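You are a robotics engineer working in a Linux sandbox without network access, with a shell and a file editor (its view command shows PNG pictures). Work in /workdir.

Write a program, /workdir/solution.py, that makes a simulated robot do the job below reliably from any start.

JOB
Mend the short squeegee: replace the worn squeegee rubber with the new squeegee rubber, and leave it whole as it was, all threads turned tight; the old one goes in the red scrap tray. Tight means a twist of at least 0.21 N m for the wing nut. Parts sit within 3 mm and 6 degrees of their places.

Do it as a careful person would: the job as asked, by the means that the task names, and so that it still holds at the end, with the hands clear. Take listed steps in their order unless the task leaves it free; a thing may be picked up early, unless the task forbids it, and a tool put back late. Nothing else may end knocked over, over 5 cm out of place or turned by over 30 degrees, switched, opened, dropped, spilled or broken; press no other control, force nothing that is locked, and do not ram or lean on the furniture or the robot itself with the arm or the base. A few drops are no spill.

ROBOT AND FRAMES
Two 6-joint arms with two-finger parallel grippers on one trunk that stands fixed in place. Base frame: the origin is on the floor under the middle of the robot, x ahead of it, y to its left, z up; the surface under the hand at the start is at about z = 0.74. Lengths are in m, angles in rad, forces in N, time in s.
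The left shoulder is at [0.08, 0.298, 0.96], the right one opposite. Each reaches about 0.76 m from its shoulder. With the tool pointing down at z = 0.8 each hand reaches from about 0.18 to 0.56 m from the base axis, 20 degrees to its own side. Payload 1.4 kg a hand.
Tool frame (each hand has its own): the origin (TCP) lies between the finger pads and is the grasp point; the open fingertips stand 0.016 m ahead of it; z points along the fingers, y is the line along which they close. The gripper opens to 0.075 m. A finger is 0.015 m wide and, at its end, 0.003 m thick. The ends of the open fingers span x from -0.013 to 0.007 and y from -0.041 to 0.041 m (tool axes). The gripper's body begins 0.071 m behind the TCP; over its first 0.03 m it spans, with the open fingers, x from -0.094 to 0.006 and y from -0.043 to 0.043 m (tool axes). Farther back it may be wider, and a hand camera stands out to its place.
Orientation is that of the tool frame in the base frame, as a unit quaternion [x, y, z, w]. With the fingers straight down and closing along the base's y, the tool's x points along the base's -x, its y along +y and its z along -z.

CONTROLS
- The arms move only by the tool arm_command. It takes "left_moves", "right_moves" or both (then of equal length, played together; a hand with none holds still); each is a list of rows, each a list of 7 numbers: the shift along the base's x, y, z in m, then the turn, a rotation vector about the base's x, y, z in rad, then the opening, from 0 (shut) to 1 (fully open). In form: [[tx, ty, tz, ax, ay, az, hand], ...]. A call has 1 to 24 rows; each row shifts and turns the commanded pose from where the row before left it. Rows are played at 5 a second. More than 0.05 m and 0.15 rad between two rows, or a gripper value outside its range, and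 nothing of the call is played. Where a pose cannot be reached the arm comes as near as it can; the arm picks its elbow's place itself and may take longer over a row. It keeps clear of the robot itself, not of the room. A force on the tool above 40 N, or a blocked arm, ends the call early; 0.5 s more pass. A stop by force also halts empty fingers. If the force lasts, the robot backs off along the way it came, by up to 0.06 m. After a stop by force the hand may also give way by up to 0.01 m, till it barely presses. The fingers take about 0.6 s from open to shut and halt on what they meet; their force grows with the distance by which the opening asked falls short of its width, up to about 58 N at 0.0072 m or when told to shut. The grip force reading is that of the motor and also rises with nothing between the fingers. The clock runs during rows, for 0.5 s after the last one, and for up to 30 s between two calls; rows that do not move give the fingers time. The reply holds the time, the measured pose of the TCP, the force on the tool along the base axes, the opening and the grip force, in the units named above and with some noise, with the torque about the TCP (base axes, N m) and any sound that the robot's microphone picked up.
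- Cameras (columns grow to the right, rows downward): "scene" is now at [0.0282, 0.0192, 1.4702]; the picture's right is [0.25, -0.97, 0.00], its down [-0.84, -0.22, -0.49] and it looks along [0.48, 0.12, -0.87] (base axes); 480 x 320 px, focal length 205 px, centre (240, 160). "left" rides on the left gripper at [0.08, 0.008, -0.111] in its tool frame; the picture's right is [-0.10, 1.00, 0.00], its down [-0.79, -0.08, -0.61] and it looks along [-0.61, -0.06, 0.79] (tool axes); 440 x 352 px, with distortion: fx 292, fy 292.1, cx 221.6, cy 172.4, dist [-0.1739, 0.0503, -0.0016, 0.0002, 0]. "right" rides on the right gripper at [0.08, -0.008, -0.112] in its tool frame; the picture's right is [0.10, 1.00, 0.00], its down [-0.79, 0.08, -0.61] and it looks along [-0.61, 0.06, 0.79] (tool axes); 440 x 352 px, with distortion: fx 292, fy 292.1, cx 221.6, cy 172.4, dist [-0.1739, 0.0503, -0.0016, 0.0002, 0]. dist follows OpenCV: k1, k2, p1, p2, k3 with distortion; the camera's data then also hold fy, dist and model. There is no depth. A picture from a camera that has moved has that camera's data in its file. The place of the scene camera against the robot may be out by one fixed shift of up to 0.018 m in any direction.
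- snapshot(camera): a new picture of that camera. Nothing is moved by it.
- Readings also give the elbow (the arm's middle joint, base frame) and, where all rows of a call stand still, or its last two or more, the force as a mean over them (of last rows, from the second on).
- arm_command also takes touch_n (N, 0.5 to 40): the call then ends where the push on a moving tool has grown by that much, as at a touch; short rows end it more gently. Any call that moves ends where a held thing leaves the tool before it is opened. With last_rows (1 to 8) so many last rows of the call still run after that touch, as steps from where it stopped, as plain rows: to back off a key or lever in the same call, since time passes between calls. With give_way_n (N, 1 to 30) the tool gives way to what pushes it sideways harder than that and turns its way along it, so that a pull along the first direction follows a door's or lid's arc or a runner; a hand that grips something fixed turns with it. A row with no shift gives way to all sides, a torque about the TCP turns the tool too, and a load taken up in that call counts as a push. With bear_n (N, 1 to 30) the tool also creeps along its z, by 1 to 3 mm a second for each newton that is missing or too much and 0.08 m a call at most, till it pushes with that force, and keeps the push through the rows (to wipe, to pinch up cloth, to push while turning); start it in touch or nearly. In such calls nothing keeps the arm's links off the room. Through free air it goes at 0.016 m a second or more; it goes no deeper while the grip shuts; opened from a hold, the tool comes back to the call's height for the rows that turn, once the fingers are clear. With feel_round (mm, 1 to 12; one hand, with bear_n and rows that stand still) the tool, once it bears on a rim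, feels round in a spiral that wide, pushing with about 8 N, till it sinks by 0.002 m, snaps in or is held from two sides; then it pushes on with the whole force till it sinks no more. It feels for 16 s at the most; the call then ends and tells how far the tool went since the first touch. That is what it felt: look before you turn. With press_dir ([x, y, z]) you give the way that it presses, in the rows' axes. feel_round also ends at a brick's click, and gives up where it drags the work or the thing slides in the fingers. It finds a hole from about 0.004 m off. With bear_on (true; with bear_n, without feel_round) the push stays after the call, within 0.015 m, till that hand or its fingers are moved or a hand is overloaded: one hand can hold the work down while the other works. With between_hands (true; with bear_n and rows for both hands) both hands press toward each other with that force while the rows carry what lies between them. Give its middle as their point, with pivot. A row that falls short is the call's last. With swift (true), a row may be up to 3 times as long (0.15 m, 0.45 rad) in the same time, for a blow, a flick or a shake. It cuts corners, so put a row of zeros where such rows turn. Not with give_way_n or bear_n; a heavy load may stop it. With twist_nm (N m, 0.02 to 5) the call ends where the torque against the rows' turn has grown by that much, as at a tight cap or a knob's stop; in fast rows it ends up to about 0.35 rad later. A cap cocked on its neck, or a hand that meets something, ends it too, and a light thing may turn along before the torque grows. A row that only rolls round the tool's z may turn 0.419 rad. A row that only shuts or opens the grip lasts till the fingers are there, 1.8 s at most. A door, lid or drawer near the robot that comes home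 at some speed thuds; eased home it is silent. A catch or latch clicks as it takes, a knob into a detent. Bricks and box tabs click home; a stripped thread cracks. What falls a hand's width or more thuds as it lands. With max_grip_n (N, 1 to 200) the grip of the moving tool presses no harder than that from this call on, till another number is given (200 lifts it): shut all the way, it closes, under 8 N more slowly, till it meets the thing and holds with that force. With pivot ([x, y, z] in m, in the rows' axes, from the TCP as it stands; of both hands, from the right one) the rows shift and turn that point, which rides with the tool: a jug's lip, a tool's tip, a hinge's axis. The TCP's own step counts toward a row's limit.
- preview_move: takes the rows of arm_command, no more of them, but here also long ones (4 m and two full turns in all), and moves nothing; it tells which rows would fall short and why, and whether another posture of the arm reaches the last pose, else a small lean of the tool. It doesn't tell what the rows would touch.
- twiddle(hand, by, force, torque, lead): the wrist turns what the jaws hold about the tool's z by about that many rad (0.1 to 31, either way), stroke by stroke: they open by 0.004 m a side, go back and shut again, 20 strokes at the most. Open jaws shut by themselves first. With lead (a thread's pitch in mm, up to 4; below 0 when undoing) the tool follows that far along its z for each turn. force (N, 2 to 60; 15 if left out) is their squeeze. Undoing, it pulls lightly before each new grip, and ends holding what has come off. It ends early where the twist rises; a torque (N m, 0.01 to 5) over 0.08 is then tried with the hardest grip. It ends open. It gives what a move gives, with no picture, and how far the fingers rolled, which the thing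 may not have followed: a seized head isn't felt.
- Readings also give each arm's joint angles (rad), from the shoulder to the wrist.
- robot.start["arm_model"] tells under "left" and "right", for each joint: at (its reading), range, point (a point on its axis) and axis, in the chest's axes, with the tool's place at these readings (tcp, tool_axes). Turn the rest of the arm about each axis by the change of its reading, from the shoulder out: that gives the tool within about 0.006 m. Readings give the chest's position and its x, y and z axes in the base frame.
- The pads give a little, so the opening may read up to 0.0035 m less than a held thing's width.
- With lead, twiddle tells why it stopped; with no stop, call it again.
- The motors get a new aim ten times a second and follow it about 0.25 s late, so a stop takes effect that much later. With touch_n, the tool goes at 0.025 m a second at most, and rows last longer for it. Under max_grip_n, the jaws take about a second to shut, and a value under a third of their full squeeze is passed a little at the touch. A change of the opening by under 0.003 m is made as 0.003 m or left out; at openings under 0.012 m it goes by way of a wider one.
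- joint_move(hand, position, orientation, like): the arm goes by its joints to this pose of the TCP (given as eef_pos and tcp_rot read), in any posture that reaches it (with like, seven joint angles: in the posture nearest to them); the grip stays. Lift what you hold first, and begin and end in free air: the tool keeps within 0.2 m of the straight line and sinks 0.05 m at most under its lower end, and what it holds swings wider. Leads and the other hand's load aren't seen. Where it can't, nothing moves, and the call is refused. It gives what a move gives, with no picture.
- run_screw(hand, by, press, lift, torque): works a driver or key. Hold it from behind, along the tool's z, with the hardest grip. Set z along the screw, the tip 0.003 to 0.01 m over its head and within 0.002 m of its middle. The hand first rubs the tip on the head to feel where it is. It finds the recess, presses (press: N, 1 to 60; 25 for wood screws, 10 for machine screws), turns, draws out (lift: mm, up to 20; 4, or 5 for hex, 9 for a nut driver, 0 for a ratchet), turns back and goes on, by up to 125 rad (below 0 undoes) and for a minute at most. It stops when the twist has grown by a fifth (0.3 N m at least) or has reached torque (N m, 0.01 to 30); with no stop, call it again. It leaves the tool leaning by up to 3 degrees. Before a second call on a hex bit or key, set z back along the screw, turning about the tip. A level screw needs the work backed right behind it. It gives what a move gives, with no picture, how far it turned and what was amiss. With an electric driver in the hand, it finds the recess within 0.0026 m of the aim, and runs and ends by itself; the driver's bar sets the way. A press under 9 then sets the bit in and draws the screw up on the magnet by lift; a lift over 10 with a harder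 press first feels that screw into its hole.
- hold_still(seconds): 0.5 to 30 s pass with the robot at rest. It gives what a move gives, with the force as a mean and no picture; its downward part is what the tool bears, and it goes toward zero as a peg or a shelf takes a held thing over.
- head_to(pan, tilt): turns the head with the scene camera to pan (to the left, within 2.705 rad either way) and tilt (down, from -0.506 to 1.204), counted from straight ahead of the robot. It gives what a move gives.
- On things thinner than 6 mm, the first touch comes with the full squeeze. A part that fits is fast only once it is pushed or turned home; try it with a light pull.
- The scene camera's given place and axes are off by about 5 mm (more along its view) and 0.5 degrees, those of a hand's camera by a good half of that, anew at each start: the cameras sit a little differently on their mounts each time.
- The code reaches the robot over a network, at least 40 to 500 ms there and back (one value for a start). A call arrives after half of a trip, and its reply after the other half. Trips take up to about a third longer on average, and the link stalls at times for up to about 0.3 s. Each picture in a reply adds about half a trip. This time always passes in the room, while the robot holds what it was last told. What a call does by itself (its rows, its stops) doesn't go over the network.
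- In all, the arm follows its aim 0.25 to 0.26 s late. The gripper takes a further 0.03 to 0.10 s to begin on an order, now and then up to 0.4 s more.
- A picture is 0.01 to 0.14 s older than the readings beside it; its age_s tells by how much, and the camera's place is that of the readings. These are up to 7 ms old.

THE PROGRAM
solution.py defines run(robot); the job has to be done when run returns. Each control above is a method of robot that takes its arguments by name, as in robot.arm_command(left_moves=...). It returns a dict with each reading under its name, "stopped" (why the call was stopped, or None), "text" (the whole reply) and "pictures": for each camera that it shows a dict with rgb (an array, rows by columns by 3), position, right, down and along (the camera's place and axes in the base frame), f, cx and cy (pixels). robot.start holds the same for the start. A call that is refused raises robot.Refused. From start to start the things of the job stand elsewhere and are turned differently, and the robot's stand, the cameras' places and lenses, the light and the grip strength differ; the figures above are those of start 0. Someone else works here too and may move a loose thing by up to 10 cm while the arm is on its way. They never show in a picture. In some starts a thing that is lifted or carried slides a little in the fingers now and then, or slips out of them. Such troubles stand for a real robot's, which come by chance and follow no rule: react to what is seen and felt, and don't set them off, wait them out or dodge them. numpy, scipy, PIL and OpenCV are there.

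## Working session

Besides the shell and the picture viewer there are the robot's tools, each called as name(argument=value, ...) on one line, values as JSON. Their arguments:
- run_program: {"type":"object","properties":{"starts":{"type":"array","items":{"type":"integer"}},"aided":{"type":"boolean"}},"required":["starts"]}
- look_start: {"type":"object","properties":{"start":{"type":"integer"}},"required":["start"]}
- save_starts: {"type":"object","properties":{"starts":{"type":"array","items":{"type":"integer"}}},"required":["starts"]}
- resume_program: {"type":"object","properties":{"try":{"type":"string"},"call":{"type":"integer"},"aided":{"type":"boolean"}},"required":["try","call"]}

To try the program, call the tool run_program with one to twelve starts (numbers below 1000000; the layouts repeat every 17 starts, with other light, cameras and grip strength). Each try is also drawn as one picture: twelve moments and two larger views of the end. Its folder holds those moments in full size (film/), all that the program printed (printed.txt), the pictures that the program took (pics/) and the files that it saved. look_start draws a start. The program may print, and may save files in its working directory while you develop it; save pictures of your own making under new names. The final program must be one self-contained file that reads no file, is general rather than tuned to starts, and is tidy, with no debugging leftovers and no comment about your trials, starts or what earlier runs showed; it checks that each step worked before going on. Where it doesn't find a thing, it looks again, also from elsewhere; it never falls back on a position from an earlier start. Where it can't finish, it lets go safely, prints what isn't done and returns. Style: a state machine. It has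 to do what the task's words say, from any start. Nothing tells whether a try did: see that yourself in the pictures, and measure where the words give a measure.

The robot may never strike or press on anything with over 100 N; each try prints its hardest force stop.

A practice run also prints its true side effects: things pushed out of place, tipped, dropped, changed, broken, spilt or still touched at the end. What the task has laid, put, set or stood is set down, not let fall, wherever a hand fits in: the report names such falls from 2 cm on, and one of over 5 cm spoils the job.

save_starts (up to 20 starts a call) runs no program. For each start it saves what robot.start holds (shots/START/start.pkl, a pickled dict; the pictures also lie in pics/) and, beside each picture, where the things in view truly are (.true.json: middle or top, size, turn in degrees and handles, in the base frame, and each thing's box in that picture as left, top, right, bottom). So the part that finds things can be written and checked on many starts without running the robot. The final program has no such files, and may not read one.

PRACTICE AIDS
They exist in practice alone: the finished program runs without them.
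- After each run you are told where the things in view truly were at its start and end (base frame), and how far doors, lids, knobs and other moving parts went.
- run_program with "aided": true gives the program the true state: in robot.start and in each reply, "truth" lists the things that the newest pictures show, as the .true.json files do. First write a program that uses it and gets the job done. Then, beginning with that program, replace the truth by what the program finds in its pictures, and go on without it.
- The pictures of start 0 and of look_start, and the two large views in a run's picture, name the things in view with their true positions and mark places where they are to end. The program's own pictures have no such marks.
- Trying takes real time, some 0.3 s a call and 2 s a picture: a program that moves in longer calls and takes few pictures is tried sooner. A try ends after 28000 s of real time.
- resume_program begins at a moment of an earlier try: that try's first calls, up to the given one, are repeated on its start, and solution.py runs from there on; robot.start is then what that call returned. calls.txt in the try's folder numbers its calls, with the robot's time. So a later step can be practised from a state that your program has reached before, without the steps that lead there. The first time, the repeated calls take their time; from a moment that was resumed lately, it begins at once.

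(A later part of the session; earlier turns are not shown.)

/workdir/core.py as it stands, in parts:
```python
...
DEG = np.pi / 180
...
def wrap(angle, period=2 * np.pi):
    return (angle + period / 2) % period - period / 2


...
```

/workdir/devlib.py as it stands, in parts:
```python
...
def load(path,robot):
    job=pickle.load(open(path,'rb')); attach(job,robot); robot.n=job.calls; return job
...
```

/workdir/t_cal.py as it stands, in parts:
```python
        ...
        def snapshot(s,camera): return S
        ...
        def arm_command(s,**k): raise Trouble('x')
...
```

```bash
cd /workdir; cat > t_b2.py <<'E'
import pickle,re,numpy as np,collections
from core import *
D=pickle.load(open('runs/041_start38/reach.pkl','rb'))
print(len(D)); print(D[0][1],D[0][3][:300])
P=np.array([p for _,p,_,_ in D])
for k in range(5): print(np.unique(P[:,k].round(3)))
def code(t):
    if 'fall short' not in t: return '.'
    if "robot's body" in t: return 'B' if re.search(r'row [\d, ]*4 \(',t) else 'b'
    return 'x'
tab=collections.defaultdict(dict)
for s,p,T,t in D: tab[(s,round(p[0],3),round(p[1],3),round(p[2],3),round(p[4]/DEG))][round(p[3]/DEG)]=(code(t),T)
for k in sorted(tab):
    T=list(tab[k].values())[0][1]
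    print(k,T[:3,3].round(3),' '.join(f'{y}{c}' for y,(c,_) in sorted(tab[k].items())))
E
python3 t_b2.py | head -150; ls runs/041_start38; ls my
```

```text
900
[ 2.69174636e-01 -1.61730743e-03  3.00000000e-03 -2.82113258e+00
 -1.74532925e-01] left hand would fall short: row 4 (row 4: the arm would meet the robot's body; short by 0.057 m and 0.0 rad; no clear posture reaches the last pose from here; it does with the tool turned by [-0.157, 0.489, 0.0] rad about the base axes)
[0.18  0.181 0.182 0.183 0.184 0.185 0.186 0.187 0.188 0.189 0.19  0.191
 0.192 0.193 0.194 0.195 0.196 0.197 0.198 0.199 0.2   0.201 0.202 0.203
 0.204 0.205 0.206 0.207 0.208 0.209 0.21  0.211 0.212 0.213 0.214 0.215
 0.216 0.217 0.218 0.219 0.22  0.221 0.222 0.223 0.224 0.225 0.226 0.227
 0.228 0.229 0.23  0.231 0.232 0.233 0.234 0.235 0.236 0.237 0.238 0.239
 0.24  0.241 0.242 0.243 0.244 0.245 0.246 0.247 0.248 0.249 0.25  0.251
 0.252 0.253 0.254 0.255 0.256 0.257 0.258 0.259 0.26  0.261 0.262 0.263
 0.264 0.265 0.266 0.267 0.268 0.269 0.27  0.271 0.272 0.273 0.274 0.275
 0.276 0.277 0.278 0.279 0.28  0.281 0.282 0.283 0.284 0.285 0.286 0.287
 0.288 0.289 0.29  0.291 0.292 0.293 0.294 0.295 0.296 0.297 0.298 0.299
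 0.3   0.301 0.302 0.303 0.304 0.305 0.306 0.307 0.308 0.309 0.31  0.311
 0.312 0.313 0.314 0.315 0.316 0.317 0.318 0.319 0.32 ]
[-0.4   -0.399 -0.398 -0.397 -0.396 -0.395 -0.394 -0.393 -0.392 -0.387
 -0.385 -0.384 -0.382 -0.381 -0.379 -0.378 -0.374 -0.373 -0.371 -0.368
 -0.367 -0.365 -0.364 -0.363 -0.36  -0.359 -0.358 -0.356 -0.354 -0.353
 -0.351 -0.349 -0.345 -0.342 -0.341 -0.34  -0.339 -0.337 -0.336 -0.335
 -0.334 -0.331 -0.33  -0.329 -0.328 -0.326 -0.325 -0.323 -0.321 -0.32
 -0.319 -0.318 -0.317 -0.315 -0.313 -0.312 -0.31  -0.308 -0.306 -0.305
 -0.304 -0.303 -0.301 -0.3   -0.299 -0.298 -0.297 -0.295 -0.294 -0.293
 -0.292 -0.291 -0.288 -0.287 -0.28  -0.279 -0.277 -0.274 -0.273 -0.272
 -0.271 -0.27  -0.269 -0.264 -0.263 -0.262 -0.261 -0.26  -0.259 -0.258
 -0.251 -0.249 -0.247 -0.244 -0.243 -0.242 -0.241 -0.239 -0.236 -0.234
 -0.233 -0.232 -0.231 -0.23  -0.228 -0.227 -0.226 -0.224 -0.223 -0.217
 -0.216 -0.213 -0.212 -0.211 -0.21  -0.209 -0.208 -0.206 -0.203 -0.202
 -0.2   -0.196 -0.195 -0.194 -0.191 -0.189 -0.184 -0.182 -0.181 -0.178
 -0.177 -0.175 -0.174 -0.168 -0.166 -0.163 -0.16  -0.159 -0.158 -0.157
 -0.154 -0.153 -0.152 -0.151 -0.15  -0.149 -0.148 -0.147 -0.146 -0.145
 -0.144 -0.143 -0.142 -0.141 -0.14  -0.139 -0.138 -0.137 -0.136 -0.134
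 -0.133 -0.132 -0.13  -0.129 -0.128 -0.127 -0.126 -0.125 -0.123 -0.122
 -0.121 -0.119 -0.118 -0.115 -0.114 -0.113 -0.112 -0.111 -0.11  -0.109
 -0.108 -0.107 -0.106 -0.105 -0.104 -0.103 -0.102 -0.101 -0.1   -0.098
 -0.097 -0.096 -0.094 -0.092 -0.091 -0.089 -0.085 -0.084 -0.082 -0.081
 -0.08  -0.078 -0.077 -0.075 -0.074 -0.073 -0.072 -0.07  -0.069 -0.068
 -0.067 -0.066 -0.065 -0.064 -0.063 -0.061 -0.06  -0.059 -0.058 -0.057
 -0.056 -0.055 -0.054 -0.052 -0.051 -0.05  -0.049 -0.048 -0.047 -0.045
 -0.044 -0.043 -0.042 -0.041 -0.04  -0.039 -0.038 -0.037 -0.036 -0.035
 -0.034 -0.033 -0.032 -0.03  -0.029 -0.028 -0.027 -0.025 -0.024 -0.023
 -0.022 -0.021 -0.02  -0.017 -0.016 -0.015 -0.014 -0.013 -0.012 -0.011
 -0.01  -0.009 -0.008 -0.007 -0.005 -0.004 -0.003 -0.002 -0.001  0.
  0.001  0.002  0.003  0.004  0.006  0.007  0.008  0.009  0.01   0.011
  0.012  0.013  0.014  0.016  0.018  0.019  0.02   0.022  0.023  0.024
  0.025  0.026  0.027  0.028  0.029  0.03   0.031  0.032  0.033  0.034
  0.035  0.037  0.04   0.041  0.042  0.043  0.044  0.045  0.046  0.047
  0.048  0.049  0.05   0.051  0.052  0.053  0.055  0.056  0.057  0.059
  0.06   0.061  0.062  0.063  0.065  0.066  0.067  0.068  0.069  0.07
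  0.071  0.072  0.073  0.074  0.075  0.076  0.077  0.078  0.079  0.08
  0.081  0.082  0.083  0.084  0.085  0.086  0.087  0.089  0.092  0.093
  0.094  0.096  0.097  0.098  0.1    0.101  0.103  0.104  0.105  0.106
  0.11   0.111  0.112  0.114  0.116  0.117  0.118  0.122  0.124  0.125
  0.127  0.128  0.129  0.131  0.132  0.133  0.134  0.136  0.137  0.138
  0.139  0.142  0.143  0.145  0.146  0.147  0.148  0.15   0.152  0.153
  0.155  0.156  0.157  0.158  0.16   0.161  0.162  0.163  0.165  0.166
  0.167  0.168  0.171  0.172  0.173  0.174  0.175  0.176  0.177  0.179
  0.181  0.182  0.184  0.187  0.189  0.19   0.191  0.193  0.194  0.195
  0.199  0.203  0.207  0.208  0.209  0.211  0.212  0.213  0.214  0.22
  0.222  0.223  0.224  0.227  0.229  0.231  0.232  0.233  0.236  0.237
  0.239  0.24   0.243  0.247  0.249  0.251  0.252  0.254  0.255  0.259
  0.262  0.263  0.264  0.266  0.269  0.27   0.272  0.274  0.275  0.276
  0.279  0.28   0.284  0.285  0.288  0.289  0.29   0.291  0.294  0.297
  0.298  0.299  0.3    0.302  0.303  0.304  0.305  0.306  0.309  0.312
  0.313  0.314  0.315  0.318  0.319  0.323  0.328  0.329  0.33   0.335
  0.337  0.339  0.34   0.341  0.342  0.343  0.345  0.346  0.35   0.352
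  0.353  0.354  0.355  0.357  0.358  0.361  0.363  0.364  0.365  0.366
  0.367  0.368  0.371  0.372  0.375  0.377  0.378  0.379  0.383  0.384
  0.385  0.386  0.392  0.393  0.395  0.396  0.397]
[0.003 0.03  0.05  0.07  0.11 ]
[-3.020e+00 -2.970e+00 -2.962e+00 -2.943e+00 -2.935e+00 -2.907e+00
 -2.898e+00 -2.877e+00 -2.855e+00 -2.852e+00 -2.827e+00 -2.821e+00
 -2.791e+00 -2.754e+00 -2.743e+00 -2.741e+00 -2.691e+00 -2.683e+00
 -2.677e+00 -2.676e+00 -2.642e+00 -2.633e+00 -2.622e+00 -2.609e+00
 -2.563e+00 -2.560e+00 -2.546e+00 -2.542e+00 -2.531e+00 -2.516e+00
 -2.513e+00 -2.510e+00 -2.481e+00 -2.470e+00 -2.447e+00 -2.437e+00
 -2.424e+00 -2.405e+00 -2.400e+00 -2.388e+00 -2.378e+00 -2.377e+00
 -2.371e+00 -2.335e+00 -2.331e+00 -2.318e+00 -2.309e+00 -2.300e+00
 -2.298e+00 -2.292e+00 -2.234e+00 -2.233e+00 -2.220e+00 -2.216e+00
 -2.206e+00 -2.202e+00 -2.188e+00 -2.177e+00 -2.176e+00 -2.174e+00
 -2.166e+00 -2.161e+00 -2.159e+00 -2.115e+00 -2.111e+00 -2.108e+00
 -2.098e+00 -2.070e+00 -2.061e+00 -2.049e+00 -2.044e+00 -2.042e+00
 -2.029e+00 -2.017e+00 -2.007e+00 -1.968e+00 -1.967e+00 -1.941e+00
 -1.936e+00 -1.921e+00 -1.920e+00 -1.907e+00 -1.900e+00 -1.893e+00
 -1.875e+00 -1.874e+00 -1.863e+00 -1.860e+00 -1.858e+00 -1.842e+00
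 -1.821e+00 -1.816e+00 -1.802e+00 -1.799e+00 -1.789e+00 -1.785e+00
 -1.780e+00 -1.769e+00 -1.761e+00 -1.755e+00 -1.752e+00 -1.732e+00
 -1.731e+00 -1.730e+00 -1.723e+00 -1.717e+00 -1.705e+00 -1.694e+00
 -1.691e+00 -1.689e+00 -1.686e+00 -1.667e+00 -1.659e+00 -1.656e+00
 -1.644e+00 -1.641e+00 -1.639e+00 -1.633e+00 -1.620e+00 -1.592e+00
 -1.585e+00 -1.573e+00 -1.567e+00 -1.565e+00 -1.564e+00 -1.561e+00
 -1.553e+00 -1.531e+00 -1.527e+00 -1.524e+00 -1.515e+00 -1.495e+00
 -1.493e+00 -1.491e+00 -1.488e+00 -1.482e+00 -1.476e+00 -1.475e+00
 -1.474e+00 -1.468e+00 -1.458e+00 -1.455e+00 -1.453e+00 -1.451e+00
 -1.437e+00 -1.436e+00 -1.432e+00 -1.430e+00 -1.399e+00 -1.395e+00
 -1.388e+00 -1.384e+00 -1.383e+00 -1.378e+00 -1.376e+00 -1.371e+00
 -1.370e+00 -1.368e+00 -1.356e+00 -1.350e+00 -1.349e+00 -1.329e+00
 -1.323e+00 -1.314e+00 -1.312e+00 -1.311e+00 -1.307e+00 -1.296e+00
 -1.286e+00 -1.279e+00 -1.243e+00 -1.236e+00 -1.235e+00 -1.234e+00
 -1.231e+00 -1.226e+00 -1.217e+00 -1.197e+00 -1.192e+00 -1.185e+00
 -1.180e+00 -1.178e+00 -1.177e+00 -1.171e+00 -1.160e+00 -1.157e+00
 -1.142e+00 -1.141e+00 -1.138e+00 -1.136e+00 -1.121e+00 -1.113e+00
 -1.108e+00 -1.107e+00 -1.099e+00 -1.095e+00 -1.094e+00 -1.087e+00
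 -1.082e+00 -1.080e+00 -1.065e+00 -1.061e+00 -1.058e+00 -1.039e+00
 -1.026e+00 -1.024e+00 -1.018e+00 -1.017e+00 -1.015e+00 -9.960e-01
 -9.880e-01 -9.850e-01 -9.790e-01 -9.730e-01 -9.580e-01 -9.470e-01
 -9.420e-01 -9.400e-01 -9.380e-01 -9.240e-01 -9.230e-01 -9.210e-01
 -9.070e-01 -9.040e-01 -8.860e-01 -8.800e-01 -8.660e-01 -8.640e-01
 -8.630e-01 -8.610e-01 -8.600e-01 -8.580e-01 -8.550e-01 -8.510e-01
 -8.480e-01 -8.440e-01 -8.360e-01 -8.320e-01 -8.310e-01 -8.300e-01
 -8.280e-01 -8.210e-01 -8.200e-01 -8.080e-01 -8.070e-01 -8.040e-01
 -8.030e-01 -8.010e-01 -8.000e-01 -7.980e-01 -7.910e-01 -7.850e-01
 -7.780e-01 -7.700e-01 -7.660e-01 -7.600e-01 -7.580e-01 -7.530e-01
 -7.480e-01 -7.380e-01 -7.340e-01 -7.330e-01 -7.320e-01 -7.290e-01
 -7.240e-01 -7.140e-01 -7.080e-01 -7.020e-01 -7.010e-01 -7.000e-01
 -6.920e-01 -6.910e-01 -6.830e-01 -6.770e-01 -6.760e-01 -6.750e-01
 -6.650e-01 -6.490e-01 -6.440e-01 -6.410e-01 -6.380e-01 -6.350e-01
 -6.320e-01 -6.300e-01 -6.220e-01 -6.150e-01 -6.140e-01 -6.130e-01
 -6.120e-01 -6.070e-01 -6.030e-01 -6.020e-01 -6.010e-01 -6.000e-01
 -5.980e-01 -5.930e-01 -5.900e-01 -5.750e-01 -5.730e-01 -5.630e-01
 -5.560e-01 -5.500e-01 -5.460e-01 -5.430e-01 -5.410e-01 -5.340e-01
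 -5.320e-01 -5.300e-01 -5.250e-01 -5.230e-01 -5.180e-01 -5.160e-01
 -5.080e-01 -4.950e-01 -4.900e-01 -4.870e-01 -4.840e-01 -4.820e-01
 -4.750e-01 -4.740e-01 -4.630e-01 -4.620e-01 -4.560e-01 -4.420e-01
 -4.350e-01 -4.250e-01 -4.180e-01 -4.140e-01 -4.130e-01 -4.110e-01
 -3.940e-01 -3.870e-01 -3.840e-01 -3.770e-01 -3.750e-01 -3.710e-01
 -3.660e-01 -3.560e-01 -3.550e-01 -3.540e-01 -3.530e-01 -3.480e-01
 -3.400e-01 -3.390e-01 -3.360e-01 -3.210e-01 -3.200e-01 -3.100e-01
 -3.080e-01 -3.030e-01 -2.970e-01 -2.920e-01 -2.870e-01 -2.760e-01
 -2.650e-01 -2.590e-01 -2.570e-01 -2.440e-01 -2.270e-01 -2.230e-01
 -2.210e-01 -2.190e-01 -2.170e-01 -2.140e-01 -2.100e-01 -2.040e-01
 -2.020e-01 -1.990e-01 -1.980e-01 -1.950e-01 -1.850e-01 -1.830e-01
 -1.810e-01 -1.770e-01 -1.690e-01 -1.590e-01 -1.580e-01 -1.570e-01
 -1.480e-01 -1.450e-01 -1.420e-01 -1.360e-01 -1.350e-01 -1.310e-01
 -1.260e-01 -1.180e-01 -1.130e-01 -1.110e-01 -1.060e-01 -9.800e-02
 -9.700e-02 -9.500e-02 -9.200e-02 -8.000e-02 -7.900e-02 -7.300e-02
 -7.100e-02 -6.800e-02 -6.700e-02 -6.600e-02 -6.400e-02 -6.100e-02
 -4.900e-02 -4.200e-02 -3.200e-02 -2.800e-02 -2.700e-02 -2.300e-02
 -2.200e-02 -2.100e-02 -1.900e-02 -1.800e-02 -1.200e-02 -2.000e-03
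  6.000e-03  1.300e-02  1.800e-02  2.000e-02  2.200e-02  2.300e-02
  2.400e-02  2.900e-02  3.000e-02  3.300e-02  4.100e-02  5.200e-02
  6.000e-02  6.200e-02  6.700e-02  6.900e-02  7.000e-02  7.300e-02
  7.400e-02  7.500e-02  7.800e-02  8.200e-02  8.400e-02  8.700e-02
  1.050e-01  1.070e-01  1.080e-01  1.170e-01  1.180e-01  1.210e-01
  1.260e-01  1.330e-01  1.350e-01  1.380e-01  1.410e-01  1.430e-01
  1.500e-01  1.550e-01  1.640e-01  1.650e-01  1.710e-01  1.730e-01
  1.820e-01  1.870e-01  1.910e-01  1.950e-01  1.960e-01  1.970e-01
  1.990e-01  2.070e-01  2.090e-01  2.210e-01  2.240e-01  2.290e-01
  2.310e-01  2.490e-01  2.510e-01  2.530e-01  2.540e-01  2.600e-01
  2.690e-01  2.700e-01  2.710e-01  2.720e-01  2.810e-01  2.870e-01
  2.920e-01  2.970e-01  3.070e-01  3.130e-01  3.150e-01  3.160e-01
calls.txt
dev.txt
film
film.png
pics
printed.txt
reach.pkl
solution.py
a.png
all_left.png
all_scene.png
b.png
ba_005_start0.pkl
ba_005_start1.pkl
ba_005_start3.pkl
ba_005_start4.pkl
c.png
dev.txt
m.png
m1.png
m2.png
m3.png
map.png
o0.txt
o1.txt
o3.txt
o4.txt
s0_left.png
s0_right.png
s0_scene.png
s1_left.png
s1_right.png
s1_scene.png
sol_v1.pyTraceback (most recent call last):
  File "/workdir/t_b2.py", line 15, in <module>
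    print(k,T[:3,3].round(3),' '.join(f'{y}{c}' for y,(c,_) in sorted(tab[k].items())))
    ~~~~~^^^^^^^^^^^^^^^^^^^^^^^^^^^^^^^^^^^^^^^^^^^^^^^^^^^^^^^^^^^^^^^^^^^^^^^^^^^^^^
BrokenPipeError: [Errno 32] Broken pipe
```

```bash
cd /workdir; cat > t_b2.py <<'E'
import pickle,re,numpy as np,collections
from core import *
D=pickle.load(open('runs/041_start38/reach.pkl','rb'))
def code(t):
    if 'fall short' not in t: return '.'
    if "robot's body" in t: return 'B' if re.search(r'row [\d, ]*4 \(',t) else 'b'
    return 'x'
tab=collections.defaultdict(list)
for s,p,T,t in D:
    if p[2]>0.04: continue
    a=abs(wrap(p[3]))/DEG
    tab[(round(p[4]/DEG),int(a//30)*30)].append((p[0],p[1],code(t)))
for k in sorted(tab):
    L=tab[k]
    B=[(round(x,3),round(y,2)) for x,y,c in sorted(L) if c=='B'][-2:]; O=[(round(x,3),round(y,2)) for x,y,c in sorted(L) if c=='.'][:3]
    print(k,len(L),'blocked up to',[(float(a),float(b)) for a,b in B],'free from',[(float(a),float(b)) for a,b in O])
E
python3 t_b2.py | head -60
```

```text
(-10, 0) 29 blocked up to [] free from [(0.182, 0.16), (0.193, -0.27), (0.204, 0.01)]
(-10, 30) 20 blocked up to [(0.192, -0.02), (0.194, -0.35)] free from [(0.199, -0.37), (0.214, 0.39), (0.22, -0.36)]
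(-10, 60) 14 blocked up to [(0.213, -0.24), (0.219, -0.24)] free from [(0.231, -0.33), (0.234, -0.11), (0.244, -0.21)]
(-10, 90) 13 blocked up to [(0.221, 0.3), (0.25, -0.26)] free from [(0.245, -0.13), (0.305, -0.15), (0.305, -0.29)]
(-10, 120) 9 blocked up to [(0.265, -0.14), (0.27, 0.14)] free from [(0.302, -0.06)]
(-10, 150) 2 blocked up to [(0.269, -0.0)] free from []
(0, 0) 32 blocked up to [(0.206, -0.36), (0.216, 0.33)] free from [(0.204, -0.06), (0.208, 0.1), (0.212, 0.02)]
(0, 30) 27 blocked up to [(0.189, 0.31), (0.191, -0.3)] free from [(0.219, 0.3), (0.231, -0.35), (0.232, -0.14)]
(0, 60) 16 blocked up to [(0.216, 0.29), (0.219, 0.31)] free from [(0.255, -0.18), (0.257, -0.23), (0.267, 0.18)]
(0, 90) 10 blocked up to [(0.204, 0.08), (0.21, 0.05)] free from [(0.234, 0.13), (0.243, -0.03), (0.295, 0.07)]
(0, 120) 3 blocked up to [(0.221, 0.17), (0.227, 0.15)] free from []
(0, 150) 7 blocked up to [(0.26, -0.1), (0.27, 0.04)] free from [(0.28, -0.04)]
(10, 0) 47 blocked up to [(0.256, -0.21), (0.261, 0.14)] free from [(0.201, -0.1), (0.216, -0.06), (0.221, -0.04)]
(10, 30) 44 blocked up to [(0.236, -0.15), (0.236, -0.04)] free from [(0.223, -0.27), (0.233, 0.09), (0.241, 0.27)]
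(10, 60) 30 blocked up to [(0.226, -0.01), (0.228, 0.3)] free from [(0.23, 0.25), (0.231, 0.31), (0.265, 0.1)]
(10, 90) 21 blocked up to [(0.223, 0.06), (0.254, -0.02)] free from [(0.255, 0.08), (0.258, 0.03), (0.26, -0.27)]
(10, 120) 19 blocked up to [(0.254, -0.03), (0.264, -0.01)] free from [(0.268, -0.11), (0.271, 0.08), (0.288, -0.01)]
(10, 150) 6 blocked up to [] free from [(0.284, 0.1)]
(17, 0) 20 blocked up to [(0.296, 0.14), (0.301, -0.06)] free from [(0.274, -0.09), (0.277, -0.04), (0.288, -0.11)]
(17, 30) 15 blocked up to [(0.214, 0.04), (0.235, -0.11)] free from [(0.243, 0.29), (0.266, 0.06), (0.276, 0.01)]
(17, 60) 20 blocked up to [(0.225, -0.12), (0.232, -0.12)] free from [(0.24, 0.01), (0.241, 0.08), (0.242, -0.33)]
(17, 90) 11 blocked up to [(0.201, -0.12), (0.22, 0.05)] free from [(0.256, 0.36), (0.257, 0.18), (0.279, 0.02)]
(17, 120) 9 blocked up to [(0.216, -0.02), (0.23, -0.14)] free from [(0.26, -0.11), (0.264, 0.06), (0.274, 0.03)]
(17, 150) 8 blocked up to [] free from []
```

```bash
cd /workdir; grep -n "print(" src_dbg/g_job.py | head -30; ls runs | awk -F_ '{print $1}' | sort | uniq -c | awk '$1>3' | tr '\n' ' '; ls runs/039_start38; sed -n 1,5p runs/039_start38/calls.txt | cut -c1-200
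```

```text
96:                print(f"the {part.name} is {apart(part.T, before) * 1000:.0f} mm from where it was")
122:        print("draw clear", hand.side, hook.pose(part.T), hook.pose(T), merit((hook, T)))
229:                print("over studs", (gap(part.T, goal) * np.repeat([1000, 1 / DEG], 3)).round(2), hand.force)
252:            print("short of seat %.1f felt %.1f" % (short * 1000, felt * 1000), hand.force)
283:        print("press", self.lower(hand, np.r_[point[:2], seat + part.height - 0.002, hand.pose[3:]]), hand.force)
312:        print(f"nut {nut.end}: {(T[:3, 3] * 1000).round(2)} {yaw_of(T) / DEG:.0f} fit {fit:.2f} drag {np.round(drag, 2)}")
353:            print("stroke", k, (first * 1000).round(1), (hand.miss()[:3] * 1000).round(1), n, "trim", (hand.trim * np.repeat([1000, 1 / DEG], 3)).round(1), end=" ")
359:            print("F", hand.force[2], end=" ")
361:            print("w", hand.width, "F", hand.force, "tw %.2f" % hand.twisting(), "z %.1f" % (1000 * (hand.where()[2, 3] - nut.T[2, 3])))
404:                print("%.0f:%.2f" % (step / DEG, hand.twisting() - drag), end=" ")
406:                    print("tight")
437:            print(f"{self.STEPS[self.state]}: {trouble}")
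443:                print("not done: " + "; ".join(self.STEPS[name] for name in names[names.index(self.state):]))
454:                print(f"raising the {hand.side} hand: {trouble}")
464:                print(f"clearing the {hand.side} hand: {trouble}")
466:            print("done: the new rubber is clamped, both wing nuts are tight, and the worn rubber is in the scrap tray")
478:            print(part.name, (part.T[:3, 3] * 1000).round(1), yaw_of(part.T) / DEG)
519:        print("tray", (self.tray.T[:3, 3] * 1000).round(1), yaw_of(self.tray.T) / DEG)
524:        print("old", self.old.lost, (gap(self.old.T, self.place_in_tray()) * np.repeat([1000, 1 / DEG], 3)).round(2))
534:            print(part.name, seen, (off * np.repeat([1000, 1 / DEG], 3)).round(2))
575:        print("inspect", (gap(self.bar.T, self.holder.stud(0, RUBBER_TOP)) * np.repeat([1000, 1 / DEG], 3)).round(2))
      4 005       4 019       4 022      12 025      12 034      12 036      12 039 calls.txt
film
film.png
pics
printed.txt
solution.py
1 0.2 s snapshot
2 2.3 s arm_command
3 2.6 s snapshot
4 5.0 s arm_command
5 5.2 s snapshot
```

```bash
cd /workdir; grep -H "mm from where" runs/0[23]*/printed.txt runs/0[23]*/dev.txt 2>/dev/null | awk '{for(i=1;i<=NF;i++) if($(i+1)=="mm" && $i>25) print}' | sed 's/runs\///; s/ from where it was//' | head -50
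```

```text
025_start1/dev.txt:[653] the wing nut is 52 mm
025_start10/dev.txt:[357] the clamp bar is 71 mm
025_start10/dev.txt:[373] the clamp bar is 78 mm
025_start10/dev.txt:[427] the clamp bar is 80 mm
025_start10/dev.txt:[449] the clamp bar is 78 mm
025_start10/dev.txt:[477] the clamp bar is 73 mm
025_start10/dev.txt:[505] the clamp bar is 74 mm
025_start10/dev.txt:[522] the clamp bar is 78 mm
025_start10/dev.txt:[538] the clamp bar is 70 mm
025_start10/dev.txt:[573] the clamp bar is 80 mm
025_start10/dev.txt:[590] the clamp bar is 73 mm
025_start10/dev.txt:[606] the clamp bar is 72 mm
025_start11/dev.txt:[334] the clamp bar is 60 mm
025_start11/dev.txt:[350] the clamp bar is 77 mm
025_start11/dev.txt:[366] the clamp bar is 79 mm
025_start11/dev.txt:[382] the clamp bar is 77 mm
025_start11/dev.txt:[404] the clamp bar is 62 mm
025_start11/dev.txt:[428] the clamp bar is 63 mm
025_start11/dev.txt:[564] the clamp bar is 69 mm
025_start2/dev.txt:[460] the clamp bar is 94 mm
025_start4/dev.txt:[498] the wing nut is 65 mm
025_start4/dev.txt:[691] the wing nut is 61 mm
025_start7/dev.txt:[675] the wing nut is 61 mm
025_start9/dev.txt:[408] the worn rubber is 234 mm
034_start13/dev.txt:[695] the wing nut is 70 mm
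034_start15/dev.txt:[479] the wing nut is 77 mm
034_start16/dev.txt:[468] the clamp bar is 96 mm
034_start22/dev.txt:[514] the wing nut is 91 mm
034_start27/dev.txt:[763] the wing nut is 65 mm
034_start43/dev.txt:[695] the wing nut is 55 mm
036_start20/dev.txt:[685] the wing nut is 66 mm
036_start21/dev.txt:[817] the wing nut is 51 mm
036_start30/dev.txt:[652] the wing nut is 55 mm
036_start32/dev.txt:[606] the wing nut is 83 mm
036_start33/dev.txt:[499] the wing nut is 58 mm
036_start33/dev.txt:[691] the wing nut is 59 mm
036_start34/dev.txt:[665] the wing nut is 55 mm
```

```bash
cd /workdir; ls -d runs/04*; for r in runs/04*; do echo == $r; tail -c 700 $r/printed.txt; done; tail -8 runs/039_start37/printed.txt; tail -75 runs/039_start37/calls.txt | awk '{printf "%s:%s:%s ", $1,$2,substr($4,1,4)}'
```

```text
runs/040_start38
runs/041_start38
runs/042_start40
runs/043_start37
runs/044_start23
== runs/040_start38
== runs/041_start38
== runs/042_start40
3]
left_mean force: [0.87, -0.09, 0.0]
left_moment: [0.0, -0.04, 0.0]
left_width: 0.0431
left_gripper_force: 0.0
left_joint angles: [0.634, 1.009, 0.0, 1.049, 0.946, 1.454, -0.536]
left_elbow: [0.256, 0.1561, 1.1011]
right_eef_pos: [0.2322, -0.3547, 0.9554]
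right_tcp_rot: [-0.031, 0.999, 0.019, -0.013]
right_ft_force: [0.1, -0.5, 0.0]
right_mean force: [-0.11, 0.2, -0.14]
right_moment: [0.04, -0.03, -0.01]
right_width: 0.0553
right_gripper_force: 0.1
right_joint angles: [-0.258, -0.152, 0.0, 2.068, 1.26, 1.541, -0.321]
right_elbow: [0.0411, -0.295, 1.2209]
chest position: [-0.0001, -0.0002, 0.9599]
chest axes: [[1.0, 0.0, 0.0], [0.0, 1.0, 0.0], [0.0, 0.0, 1.0]]
head pan, tilt: [0.164, 1.04]
== runs/043_start37
 1.56]
left_width: 0.0125
left_gripper_force: 49.7
left_joint angles: [0.518, 0.927, 0.0, 1.225, 0.979, 1.71, 1.347]
left_elbow: [0.261, 0.1851, 1.119]
right_eef_pos: [0.2527, -0.353, 0.9544]
right_tcp_rot: [0.024, 1.0, 0.0, 0.02]
right_ft_force: [-0.2, 0.1, 0.1]
right_mean force: [-0.02, 0.17, 0.12]
right_moment: [-0.01, 0.03, 0.02]
right_width: 0.0227
right_gripper_force: 0.1
right_joint angles: [-0.236, -0.143, 0.0, 2.053, 1.192, 1.56, -0.188]
right_elbow: [0.0432, -0.2959, 1.2212]
left joints allow a turn about the tool's z of: [3.316, -0.698]
chest position: [-0.0, 0.0001, 0.96]
chest axes: [[1.0, 0.0, 0.0003], [0.0, 1.0, 0.0001], [-0.0003, -0.0001, 1.0]]
head pan, tilt: [-0.143, 0.97]
== runs/044_start23
done {}
step: put the wing nuts back
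step: tighten the wing nuts
the wing nut holds a twist of 0.43 N m
step: put the wing nuts back
step: tighten the wing nuts
the wing nut holds a twist of 1.45 N m
step: check the mended squeegee
done: the new rubber is clamped, both wing nuts are tight, and the worn rubber is in the scrap tray
845:1651.0:arm_ 846:1655.2:arm_ 847:1656.4:arm_ 848:1658.5:arm_ 849:1660.3:arm_ 850:1663.3:arm_ 851:1663.8:snap 852:1667.0:arm_ 853:1669.2:arm_ 854:1671.4:arm_ 855:1671.8:snap 856:1673.5:arm_ 857:1675.3:arm_ 858:1675.7:snap 859:1677.8:arm_ 860:1679.4:arm_ 861:1680.6:arm_ 862:1682.4:arm_ 863:1684.2:arm_ 864:1685.3:arm_ 865:1686.8:arm_ 866:1691.0:arm_ 867:1692.5:arm_ 868:1694.0:arm_ 869:1695.2:arm_ 870:1697.4:arm_ 871:1699.8:arm_ 872:1702.2:arm_ 873:1704.6:arm_ 874:1706.8:arm_ 875:1708.8:arm_ 876:1710.0:arm_ 877:1712.2:arm_ 878:1716.5:arm_ 879:1718.0:arm_ 880:1719.5:arm_ 881:1721.1:arm_ 882:1722.6:arm_ 883:1723.8:arm_ 884:1725.9:arm_ 885:1728.1:arm_ 886:1730.3:arm_ 887:1732.3:arm_ 888:1734.3:arm_ 889:1736.1:arm_ 890:1737.9:arm_ 891:1739.7:arm_ 892:1741.5:arm_ 893:1743.1:arm_ 894:1744.7:arm_ 895:1745.9:arm_ 896:1747.2:arm_ 897:1751.4:arm_ 898:1753.0:arm_ 899:1754.3:arm_ 900:1755.5:arm_ 901:1757.2:arm_ 902:1758.4:arm_ 903:1759.9:arm_ 904:1761.7:arm_ 905:1763.0:arm_ 906:1763.4:snap 907:1766.7:arm_ 908:1768.9:arm_ 909:1771.0:arm_ 910:1771.5:snap 911:1773.7:arm_ 912:1775.6:arm_ 913:1776.1:snap 914:1779.5:arm_ 915:1782.4:arm_ 916:1782.9:snap 917:1784.7:arm_ 918:1785.2:snap 919:1788.1:arm_ 
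```

```bash
cd /workdir; cat devlib.py; cat lg.sh; cat solution.py | head -60
```

```text
import sys, pickle, time, traceback, builtins, os, glob
sys.path.insert(0,'/workdir')
import numpy as np
np.set_printoptions(suppress=True,linewidth=170,precision=2)
import core
from core import *
_f=open('dev.txt','w')
SPY=[None]
def log(*a,end='\n'):
    _f.write((f'[{SPY[0].n}] ' if SPY[0] and log.fresh else '')+' '.join(str(x) for x in a)+end); _f.flush(); log.fresh=end=='\n'
log.fresh=True
core.print=log
class Spy:
    def __init__(s,robot): s._r=robot; s.start=robot.start; s.Refused=robot.Refused; s.n=0; s.truth=None; s.clock=0; SPY[0]=s; s.pics=0
    def __getattr__(s,name):
        f=getattr(s._r,name)
        def g(**kw):
            r=f(**kw); s.n+=1
            if r.get('truth'): s.truth=r['truth']
            if r.get('pictures'): s.pics+=1
            s.clock=r.get('clock',s.clock)
            if r.get('stopped'): log('STOP',r['stopped'],r['text'][:200].replace('\n',' '))
            for k in r:
                if 'sound' in k or 'heard' in k: log('SOUND',r[k])
            return r
        return g
U=np.repeat([1e3,1/DEG],3)
def PP(T): return np.r_[T[:3,3]*1e3,turn_of(T[:3,:3])/DEG]
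def things(robot,*names):
    return [(t['name'][:9],[round(x*1000) for x in t['centre']],round(t['yaw']),t['tilt']) for t in (robot.truth or []) if 'centre' in t and any(n in t['name'] for n in names)]
def attach(job,robot):
    job.robot=robot
    for h in job.hands: h.robot=robot
def slim(v):
    import copy
    v=copy.copy(v); v.log=v.warmth=v.greenness=v.lightness=v.tensor=None; return v
def fat(v):
    v.log = np.log(v.rgb.astype(np.float32) + 8); soft = cv2.GaussianBlur(v.log, (0, 0), 0.8)
    v.warmth = soft[..., 0] - soft[..., 2]; v.greenness = soft[..., 1] - (soft[..., 0] + soft[..., 2]) / 2; v.lightness = soft.mean(2); return v
def save(job,name):
    r=job.robot; job.calls=r.n; attach(job,None)
    views=job.board.views; sights=[h.sights for h in job.hands]
    if len(glob.glob('s_*.pkl')): 
        job.board.views=[]
        for h in job.hands: h.sights=[]
    pickle.dump(job,open(name,'wb')); attach(job,r); job.board.views=views
    for h,s in zip(job.hands,sights): h.sights=s
def load(path,robot):
    job=pickle.load(open(path,'rb')); attach(job,robot); robot.n=job.calls; return job
VIEWS=[]
_look=Cell.look
def look(self,hand):
    v=_look(self,hand); VIEWS.append((self.robot.n,getattr(self,'state',''),hand.side,slim(v)))
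    log('   look',hand.side[0],'' if v.sure else 'UNSURE',v.tool[:3,3]*1e3,'miss',hand.miss()*U,'F',hand.force,'w',hand.width,things(self.robot,*WATCH.get(self.state,('nut',))) if self.robot.truth else '')
    return v
WATCH={'remove_bar':('bar','holder'),'scrap_old':('worn','holder','tray'),'fit_new':('new','holder'),'fit_bar':('bar','new','holder')}
Cell.look=look
_swing=Handling.swing
SPYSWING=[False]
def swing(self,hand,nut,angle,**o):
    why=_swing(self,hand,nut,angle,**o)
    if SPYSWING[0] and abs(angle)>1:
        self.robot.snapshot(camera=hand.side); log(things(self.robot,'holder'),end=' ')
    return why
Handling.swing=swing
def told(cls,name,fmt):
    f=getattr(cls,name)
    def g(self,*a,**k):
        r=f(self,*a,**k); log('  ',name,fmt(self,r,*a)); return r
    setattr(cls,name,g)
told(Slab,'follow',lambda s,r,*a:(s.name,r,PP(s.T).round(1).tolist()))
told(Slab,'spot',lambda s,r,*a:(s.name,r,PP(s.T).round(1).tolist()))
told(Tray,'spot',lambda s,r,*a:(s.name,r,PP(s.T).round(1).tolist()))
told(Nut,'spot',lambda s,r,*a:(s.end,r,PP(s.T).round(1).tolist()))
told(Nut,'follow',lambda s,r,*a:(s.end,r))
told(Holder,'spot',lambda s,r,*a:(r,PP(s.T).round(1).tolist()))
told(Handling,'gauge',lambda s,r,h,n:(round(r,2),PP(n.T).round(1).tolist()))
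told(Handling,'slide_home',lambda s,r,*a:round(r*1e3,1))
told(Handling,'press_down',lambda s,r,*a:'')
def drive(robot,path=None,until=None,patch=None):
    robot=Spy(robot); t=time.time()
    try:
        job=load(path,robot) if path else Job(robot)
        if patch: patch(job)
        while job.state in job.STEPS and job.state!=until and job.tries[job.state,job.nut.end]<job.TRIES:
            log('=== STATE',job.state,job.nut.end,'clock',robot.clock,'pics',robot.pics,'real %.0f'%(time.time()-t))
            job.step()
            save(job,f's_{robot.n}.pkl')
        if job.state!=until: job.finish()
        log('=== END',job.state,'clock',robot.clock,'pics',robot.pics,'real %.0f'%(time.time()-t),{k:v for k,v in job.tries.items() if v>1})
        print(job.state,{k:v for k,v in job.tries.items() if v>1})
    except Exception: log(traceback.format_exc()); print('EXC')
    pickle.dump(VIEWS,open('views.pkl','wb'))
#!/bin/bash
# lg.sh run from to [grep -v pattern]
awk -v a=$2 -v b=$3 '{n=substr($1,2)+0; if(n>=a && n<=b) print}' runs/$1/dev.txt | grep -v "${4:-@@@@}" | sed "s/  */ /g; s/\[ /[/g; s/ \]/]/g; s/('wing nut', /(n/g; s/('squeegee ', /(h/g; s/('clamp bar', /(b/g; s/('new squee', /(new/g; s/('worn sque', /(old/g; s/('red scrap', /(t/g; s/, /,/g" | cut -c1-${W:-230}
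import sys; sys.path.insert(0,'/workdir')
from devlib import *
_send=Hand.send
def send(self,rows,**o):
    q=self.q.copy(); why=_send(self,rows,**o)
    if why: log('WHY',why,o,len(rows),np.array(rows[:2]).round(4).tolist(),q,self.q)
    return why
Hand.send=send
def patch(job):
    job.tries=Counter(); job.setbacks=(Trouble,)
def more(self):
    nut=self.nuts[0]; hand=self.turning_hand(nut); drag=self.gauge(hand,nut)
    def row(tag):
        self.robot.snapshot(camera=hand.side)
        log(tag,'cmd %.1f tool %.1f tw %.2f w %.4f'%(hand.pose[3]/DEG,yaw_of(hand.where())/DEG,hand.twisting()-drag,hand.width),things(self.robot,'nut','holder'))
    for left in self.strokes(hand,nut,-1,3):
        row('grip')
        while left>1e-6:
            step=min(left,5*DEG); left-=step
            self.swing(hand,nut,-step,rest=2); row('   ')
            if hand.twisting()>2.2 or hand.width>0.017: return 'done'
    return 'done'
def run(robot):
    Job.inspect=more
    drive(robot,'/workdir/runs/034_start23/s_715.pkl',patch=patch)
```

```bash
cd /workdir; cat > solution.py <<'E'
import numpy as np
from scipy.spatial.transform import Rotation
def run(robot):
    def show(tag,r):
        t=robot.snapshot(camera='left').get('truth') or []
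        R=Rotation.from_quat(r['left_tcp_rot']).as_matrix()
        print(tag,'yaw %.1f w %.4f g %.1f M %s F %s'%(np.degrees(np.arctan2(-R[0,1],R[1,1])),r['left_width'],r['left_gripper_force'],r['left_moment'],r['left_ft_force']),
          [(x['name'][:6],round(x['centre'][1],4),round(x['centre'][2],4),round(x['yaw'],1),x['tilt']) for x in t if 'centre' in x and ('nut' in x['name'] or 'holder' in x['name'])])
        return R
    R=show('start',robot.start)
    for k in range(12):
        r=robot.arm_command(left_moves=[[0,0,0,0,0,-0.131,0]]*2+[[0]*7]*2,pivot=(R[:,2]*0.016).tolist())
        R=show(k,r)
E
```

```text
(no output)
```

resume_program(try="039_start37", call=883, aided=true)

```text
start 37: the program ran to its end; ended at 1754 s after 25 calls; force stops 0; side effects: squeegee bar is still touched; squeegee nut0 is still touched; picture: runs/045_start37/film.png
truly, at the start (base frame, m): new squeegee rubber middle [0.469, 0.245, 0.761], turned -90.0 degrees; clamp bar middle [0.455, 0.01, 0.768], turned -90.0 degrees; wing nut middle [0.455, 0.055, 0.781], turned -90.0 degrees; wing nut middle [0.455, -0.035, 0.781], turned -90.0 degrees; worn squeegee rubber middle [0.443, 0.01, 0.759], turned -90.0 degrees; red scrap tray top [0.475, -0.23, 0.753], turned -90.0 degrees; red scrap tray middle [0.475, -0.23, 0.761], turned -90.0 degrees; squeegee work board middle [0.425, 0.01, 0.748], turned -90.0 degrees; squeegee holder middle [0.479, 0.01, 0.767], turned -90.0 degrees
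truly, at the end (base frame, m): new squeegee rubber middle [0.444, 0.011, 0.759], turned -91.0 degrees; clamp bar middle [0.454, 0.01, 0.768], turned -91.0 degrees; wing nut middle [0.454, 0.055, 0.782], turned 76.0 degrees; wing nut middle [0.453, -0.035, 0.782], turned 115.0 degrees; worn squeegee rubber middle [0.474, -0.235, 0.757], turned -89.0 degrees; red scrap tray top [0.475, -0.23, 0.753], turned -90.0 degrees; squeegee holder middle [0.478, 0.01, 0.769], turned -90.0 degrees; squeegee work board middle [0.425, 0.01, 0.748], turned -90.0 degrees; squeegee leaflet middle [0.732, 0.023, 0.873], turned -84.0 degrees; red scrap tray middle [0.475, -0.23, 0.761], turned -90.0 degrees
start yaw 54.4 w 0.0118 g 49.6 M [0.11, 0.09, 0.03] F [4.3, -1.3, 10.8] [('wing n', 0.056, 0.781, -123.0, 0), ('wing n', -0.034, 0.781, 115.0, 0), ('squeeg', 0.011, 0.767, -90.0, 0)]
0 yaw 40.5 w 0.0118 g 49.6 M [0.04, -0.09, 0.19] F [-6.4, 2.6, 8.2] [('wing n', 0.056, 0.781, -134.0, 0), ('wing n', -0.034, 0.781, 115.0, 0), ('squeeg', 0.011, 0.767, -90.0, 0)]
1 yaw 24.9 w 0.0115 g 50.2 M [-0.03, -0.11, 0.09] F [2.4, -1.5, 9.2] [('wing n', 0.056, 0.781, -142.0, 0), ('wing n', -0.034, 0.781, 115.0, 0), ('squeeg', 0.011, 0.767, -90.0, 0)]
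2 yaw 10.3 w 0.0112 g 50.1 M [-0.15, -0.22, 0.18] F [2.2, -1.2, 9.8] [('wing n', 0.056, 0.781, -151.0, 0), ('wing n', -0.034, 0.781, 115.0, 0), ('squeeg', 0.011, 0.767, -90.0, 0)]
3 yaw -4.2 w 0.0112 g 49.9 M [-0.42, 0.21, 0.19] F [4.4, -1.3, 10.0] [('wing n', 0.056, 0.781, -166.0, 0), ('wing n', -0.034, 0.781, 115.0, 0), ('squeeg', 0.011, 0.767, -90.0, 0)]
4 yaw -18.8 w 0.0115 g 50.3 M [-0.61, 0.16, 0.25] F [-0.4, 3.6, 6.7] [('wing n', 0.055, 0.781, 180.0, 0), ('wing n', -0.035, 0.781, 115.0, 0), ('squeeg', 0.01, 0.767, -90.0, 0)]
5 yaw -33.8 w 0.0115 g 49.8 M [-0.48, 0.2, 0.25] F [4.3, -0.7, 9.0] [('wing n', 0.055, 0.781, 164.0, 0), ('wing n', -0.035, 0.781, 115.0, 0), ('squeeg', 0.01, 0.767, -90.0, 0)]
6 yaw -48.8 w 0.0115 g 49.9 M [-0.45, 0.2, 0.26] F [4.3, -0.3, 10.0] [('wing n', 0.055, 0.781, 149.0, 0), ('wing n', -0.035, 0.781, 115.0, 0), ('squeeg', 0.01, 0.767, -90.0, 0)]
7 yaw -63.6 w 0.0115 g 49.9 M [-0.46, 0.2, 0.27] F [3.5, -0.6, 9.1] [('wing n', 0.055, 0.781, 134.0, 1), ('wing n', -0.035, 0.781, 115.0, 1), ('squeeg', 0.01, 0.767, -90.0, 1)]
8 yaw -78.5 w 0.0115 g 50.3 M [-0.73, 0.18, 0.25] F [3.0, -0.5, 11.8] [('wing n', 0.055, 0.781, 119.0, 1), ('wing n', -0.035, 0.781, 115.0, 1), ('squeeg', 0.01, 0.767, -90.0, 1)]
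9 yaw -93.4 w 0.0115 g 50.0 M [-0.31, 0.22, 0.29] F [2.4, -1.5, 11.1] [('wing n', 0.055, 0.781, 104.0, 1), ('wing n', -0.035, 0.782, 115.0, 1), ('squeeg', 0.01, 0.768, -90.0, 1)]
10 yaw -108.4 w 0.0115 g 49.8 M [-0.21, 0.25, 0.33] F [3.1, -2.2, 10.3] [('wing n', 0.055, 0.781, 89.0, 2), ('wing n', -0.035, 0.782, 115.0, 2), ('squeeg', 0.01, 0.768, -90.0, 2)]
11 yaw -123.7 w 0.0115 g 49.7 M [0.19, 0.19, 0.37] F [-4.9, 2.0, 7.0] [('wing n', 0.055, 0.782, 76.0, 4), ('wing n', -0.035, 0.782, 115.0, 4), ('squeeg', 0.01, 0.769, -90.0, 4)]
```

```bash
cd /workdir; head -12 runs/043_start37/printed.txt | cut -c1-300; tail -2 runs/043_start37/calls.txt; cat > solution.py <<'E'
import numpy as np
from scipy.spatial.transform import Rotation
def run(robot):
    def show(tag,r):
        t=robot.snapshot(camera='left').get('truth') or []
        R=Rotation.from_quat(r['left_tcp_rot']).as_matrix()
        print(tag,'yaw %.1f w %.4f g %.1f M %s F %s'%(np.degrees(np.arctan2(-R[0,1],R[1,1])),r['left_width'],r['left_gripper_force'],r['left_moment'],r['left_ft_force']),
          [(x['name'][:6],round(x['centre'][1],4),round(x['centre'][2],4),round(x['yaw'],1),x['tilt']) for x in t if 'centre' in x and ('nut' in x['name'] or 'holder' in x['name'])])
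        return R
    R=show('start',robot.start)
    for k in range(14):
        r=robot.arm_command(left_moves=[[0,0,0,0,0,-0.052,0]]+[[0]*7]*2,pivot=(R[:,2]*0.016).tolist())
        R=show(k,r)
E
```

```text
clock: 1757.2
left_eef_pos: [0.4516, 0.0541, 0.7898]
left_tcp_rot: [-0.402, 0.913, 0.037, 0.06]
left_ft_force: [1.3, -2.3, 12.7]
left_mean force: [0.71, -3.28, 12.79]
left_moment: [0.34, -0.18, 1.56]
left_width: 0.0125
left_gripper_force: 49.7
left_joint angles: [0.518, 0.927, 0.0, 1.225, 0.979, 1.71, 1.347]
left_elbow: [0.261, 0.1851, 1.119]
right_eef_pos: [0.2527, -0.353, 0.9544]
right_tcp_rot: [0.024, 1.0, 0.0, 0.02]
902 1757.7 s snapshot
903 1758.3 s snapshot
```

resume_program(try="039_start37", call=900, aided=true)

```text
start 37: the program ran to its end; ended at 1788 s after 29 calls; force stops 0; side effects: squeegee nut0 is still touched; picture: runs/046_start37/film.png
truly, at the start (base frame, m): new squeegee rubber middle [0.469, 0.245, 0.761], turned -90.0 degrees; clamp bar middle [0.455, 0.01, 0.768], turned -90.0 degrees; wing nut middle [0.455, 0.055, 0.781], turned -90.0 degrees; wing nut middle [0.455, -0.035, 0.781], turned -90.0 degrees; worn squeegee rubber middle [0.443, 0.01, 0.759], turned -90.0 degrees; red scrap tray top [0.475, -0.23, 0.753], turned -90.0 degrees; red scrap tray middle [0.475, -0.23, 0.761], turned -90.0 degrees; squeegee work board middle [0.425, 0.01, 0.748], turned -90.0 degrees; squeegee holder middle [0.479, 0.01, 0.767], turned -90.0 degrees
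truly, at the end (base frame, m): new squeegee rubber middle [0.444, 0.011, 0.759], turned -91.0 degrees; clamp bar middle [0.455, 0.01, 0.768], turned -91.0 degrees; wing nut middle [0.456, 0.056, 0.781], turned 44.0 degrees; wing nut middle [0.455, -0.034, 0.781], turned 115.0 degrees; worn squeegee rubber middle [0.474, -0.235, 0.757], turned -89.0 degrees; red scrap tray top [0.475, -0.23, 0.753], turned -90.0 degrees; squeegee holder middle [0.479, 0.01, 0.767], turned -90.0 degrees; squeegee work board middle [0.425, 0.01, 0.748], turned -90.0 degrees; squeegee leaflet middle [0.732, 0.023, 0.873], turned -84.0 degrees; red scrap tray middle [0.475, -0.23, 0.761], turned -90.0 degrees
0)]
0 yaw 54.9 w 0.0112 g 50.1 M [-0.03, -0.42, 0.63] F [-2.1, 0.0, 10.2] [('wing n', 0.056, 0.781, 75.0, 0), ('wing n', -0.034, 0.781, 115.0, 0), ('squeeg', 0.011, 0.767, -90.0, 0)]
1 yaw 53.7 w 0.0115 g 50.4 M [0.12, -0.51, 0.91] F [-3.2, -0.1, 9.8] [('wing n', 0.056, 0.781, 75.0, 0), ('wing n', -0.034, 0.781, 115.0, 0), ('squeeg', 0.011, 0.767, -90.0, 0)]
2 yaw 51.2 w 0.0115 g 50.2 M [0.07, -0.58, 1.04] F [-5.1, -0.4, 10.2] [('wing n', 0.056, 0.781, 73.0, 0), ('wing n', -0.034, 0.781, 115.0, 0), ('squeeg', 0.011, 0.767, -90.0, 0)]
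3 yaw 47.8 w 0.0118 g 50.0 M [0.2, -0.46, 0.99] F [-6.8, 1.9, 11.1] [('wing n', 0.056, 0.781, 70.0, 0), ('wing n', -0.034, 0.781, 115.0, 0), ('squeeg', 0.011, 0.767, -90.0, 0)]
4 yaw 46.0 w 0.0115 g 49.7 M [-0.17, -0.34, 1.14] F [0.0, -0.6, 13.0] [('wing n', 0.056, 0.781, 69.0, 0), ('wing n', -0.034, 0.781, 115.0, 0), ('squeeg', 0.011, 0.767, -90.0, 0)]
5 yaw 43.5 w 0.0115 g 50.2 M [-0.33, -0.33, 1.22] F [-6.4, 5.0, 9.8] [('wing n', 0.056, 0.781, 66.0, 0), ('wing n', -0.034, 0.781, 115.0, 0), ('squeeg', 0.011, 0.767, -90.0, 0)]
6 yaw 40.8 w 0.0118 g 50.3 M [-0.16, -0.09, 1.26] F [-5.6, 3.5, 11.7] [('wing n', 0.056, 0.781, 64.0, 0), ('wing n', -0.034, 0.781, 115.0, 0), ('squeeg', 0.011, 0.767, -90.0, 0)]
7 yaw 38.1 w 0.0118 g 50.2 M [-0.25, -0.09, 1.35] F [-5.8, 4.8, 10.8] [('wing n', 0.056, 0.781, 61.0, 0), ('wing n', -0.034, 0.781, 115.0, 0), ('squeeg', 0.011, 0.767, -90.0, 0)]
8 yaw 35.1 w 0.0118 g 49.5 M [0.27, -0.27, 1.31] F [1.1, -2.6, 13.2] [('wing n', 0.056, 0.781, 58.0, 0), ('wing n', -0.034, 0.781, 115.0, 0), ('squeeg', 0.011, 0.767, -90.0, 0)]
9 yaw 32.4 w 0.0118 g 50.0 M [-0.15, -0.11, 1.33] F [-3.9, 1.7, 12.5] [('wing n', 0.056, 0.781, 56.0, 0), ('wing n', -0.034, 0.781, 115.0, 0), ('squeeg', 0.011, 0.767, -90.0, 0)]
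10 yaw 29.7 w 0.0118 g 50.1 M [0.02, -0.18, 1.37] F [0.9, 0.0, 14.3] [('wing n', 0.056, 0.781, 53.0, 0), ('wing n', -0.034, 0.781, 115.0, 0), ('squeeg', 0.011, 0.767, -90.0, 0)]
11 yaw 26.9 w 0.0118 g 50.2 M [-0.07, -0.12, 1.41] F [0.1, -0.7, 11.1] [('wing n', 0.056, 0.781, 50.0, 0), ('wing n', -0.034, 0.781, 115.0, 0), ('squeeg', 0.011, 0.767, -90.0, 0)]
12 yaw 24.2 w 0.0118 g 49.8 M [-0.1, -0.1, 1.48] F [0.5, -0.6, 12.4] [('wing n', 0.056, 0.781, 47.0, 0), ('wing n', -0.034, 0.781, 115.0, 0), ('squeeg', 0.01, 0.767, -90.0, 0)]
13 yaw 19.2 w 0.0122 g 49.4 M [0.1, 0.04, 1.16] F [1.7, -2.0, 14.2] [('wing n', 0.056, 0.781, 44.0, 0), ('wing n', -0.034, 0.781, 115.0, 0), ('squeeg', 0.01, 0.767, -90.0, 0)]
```

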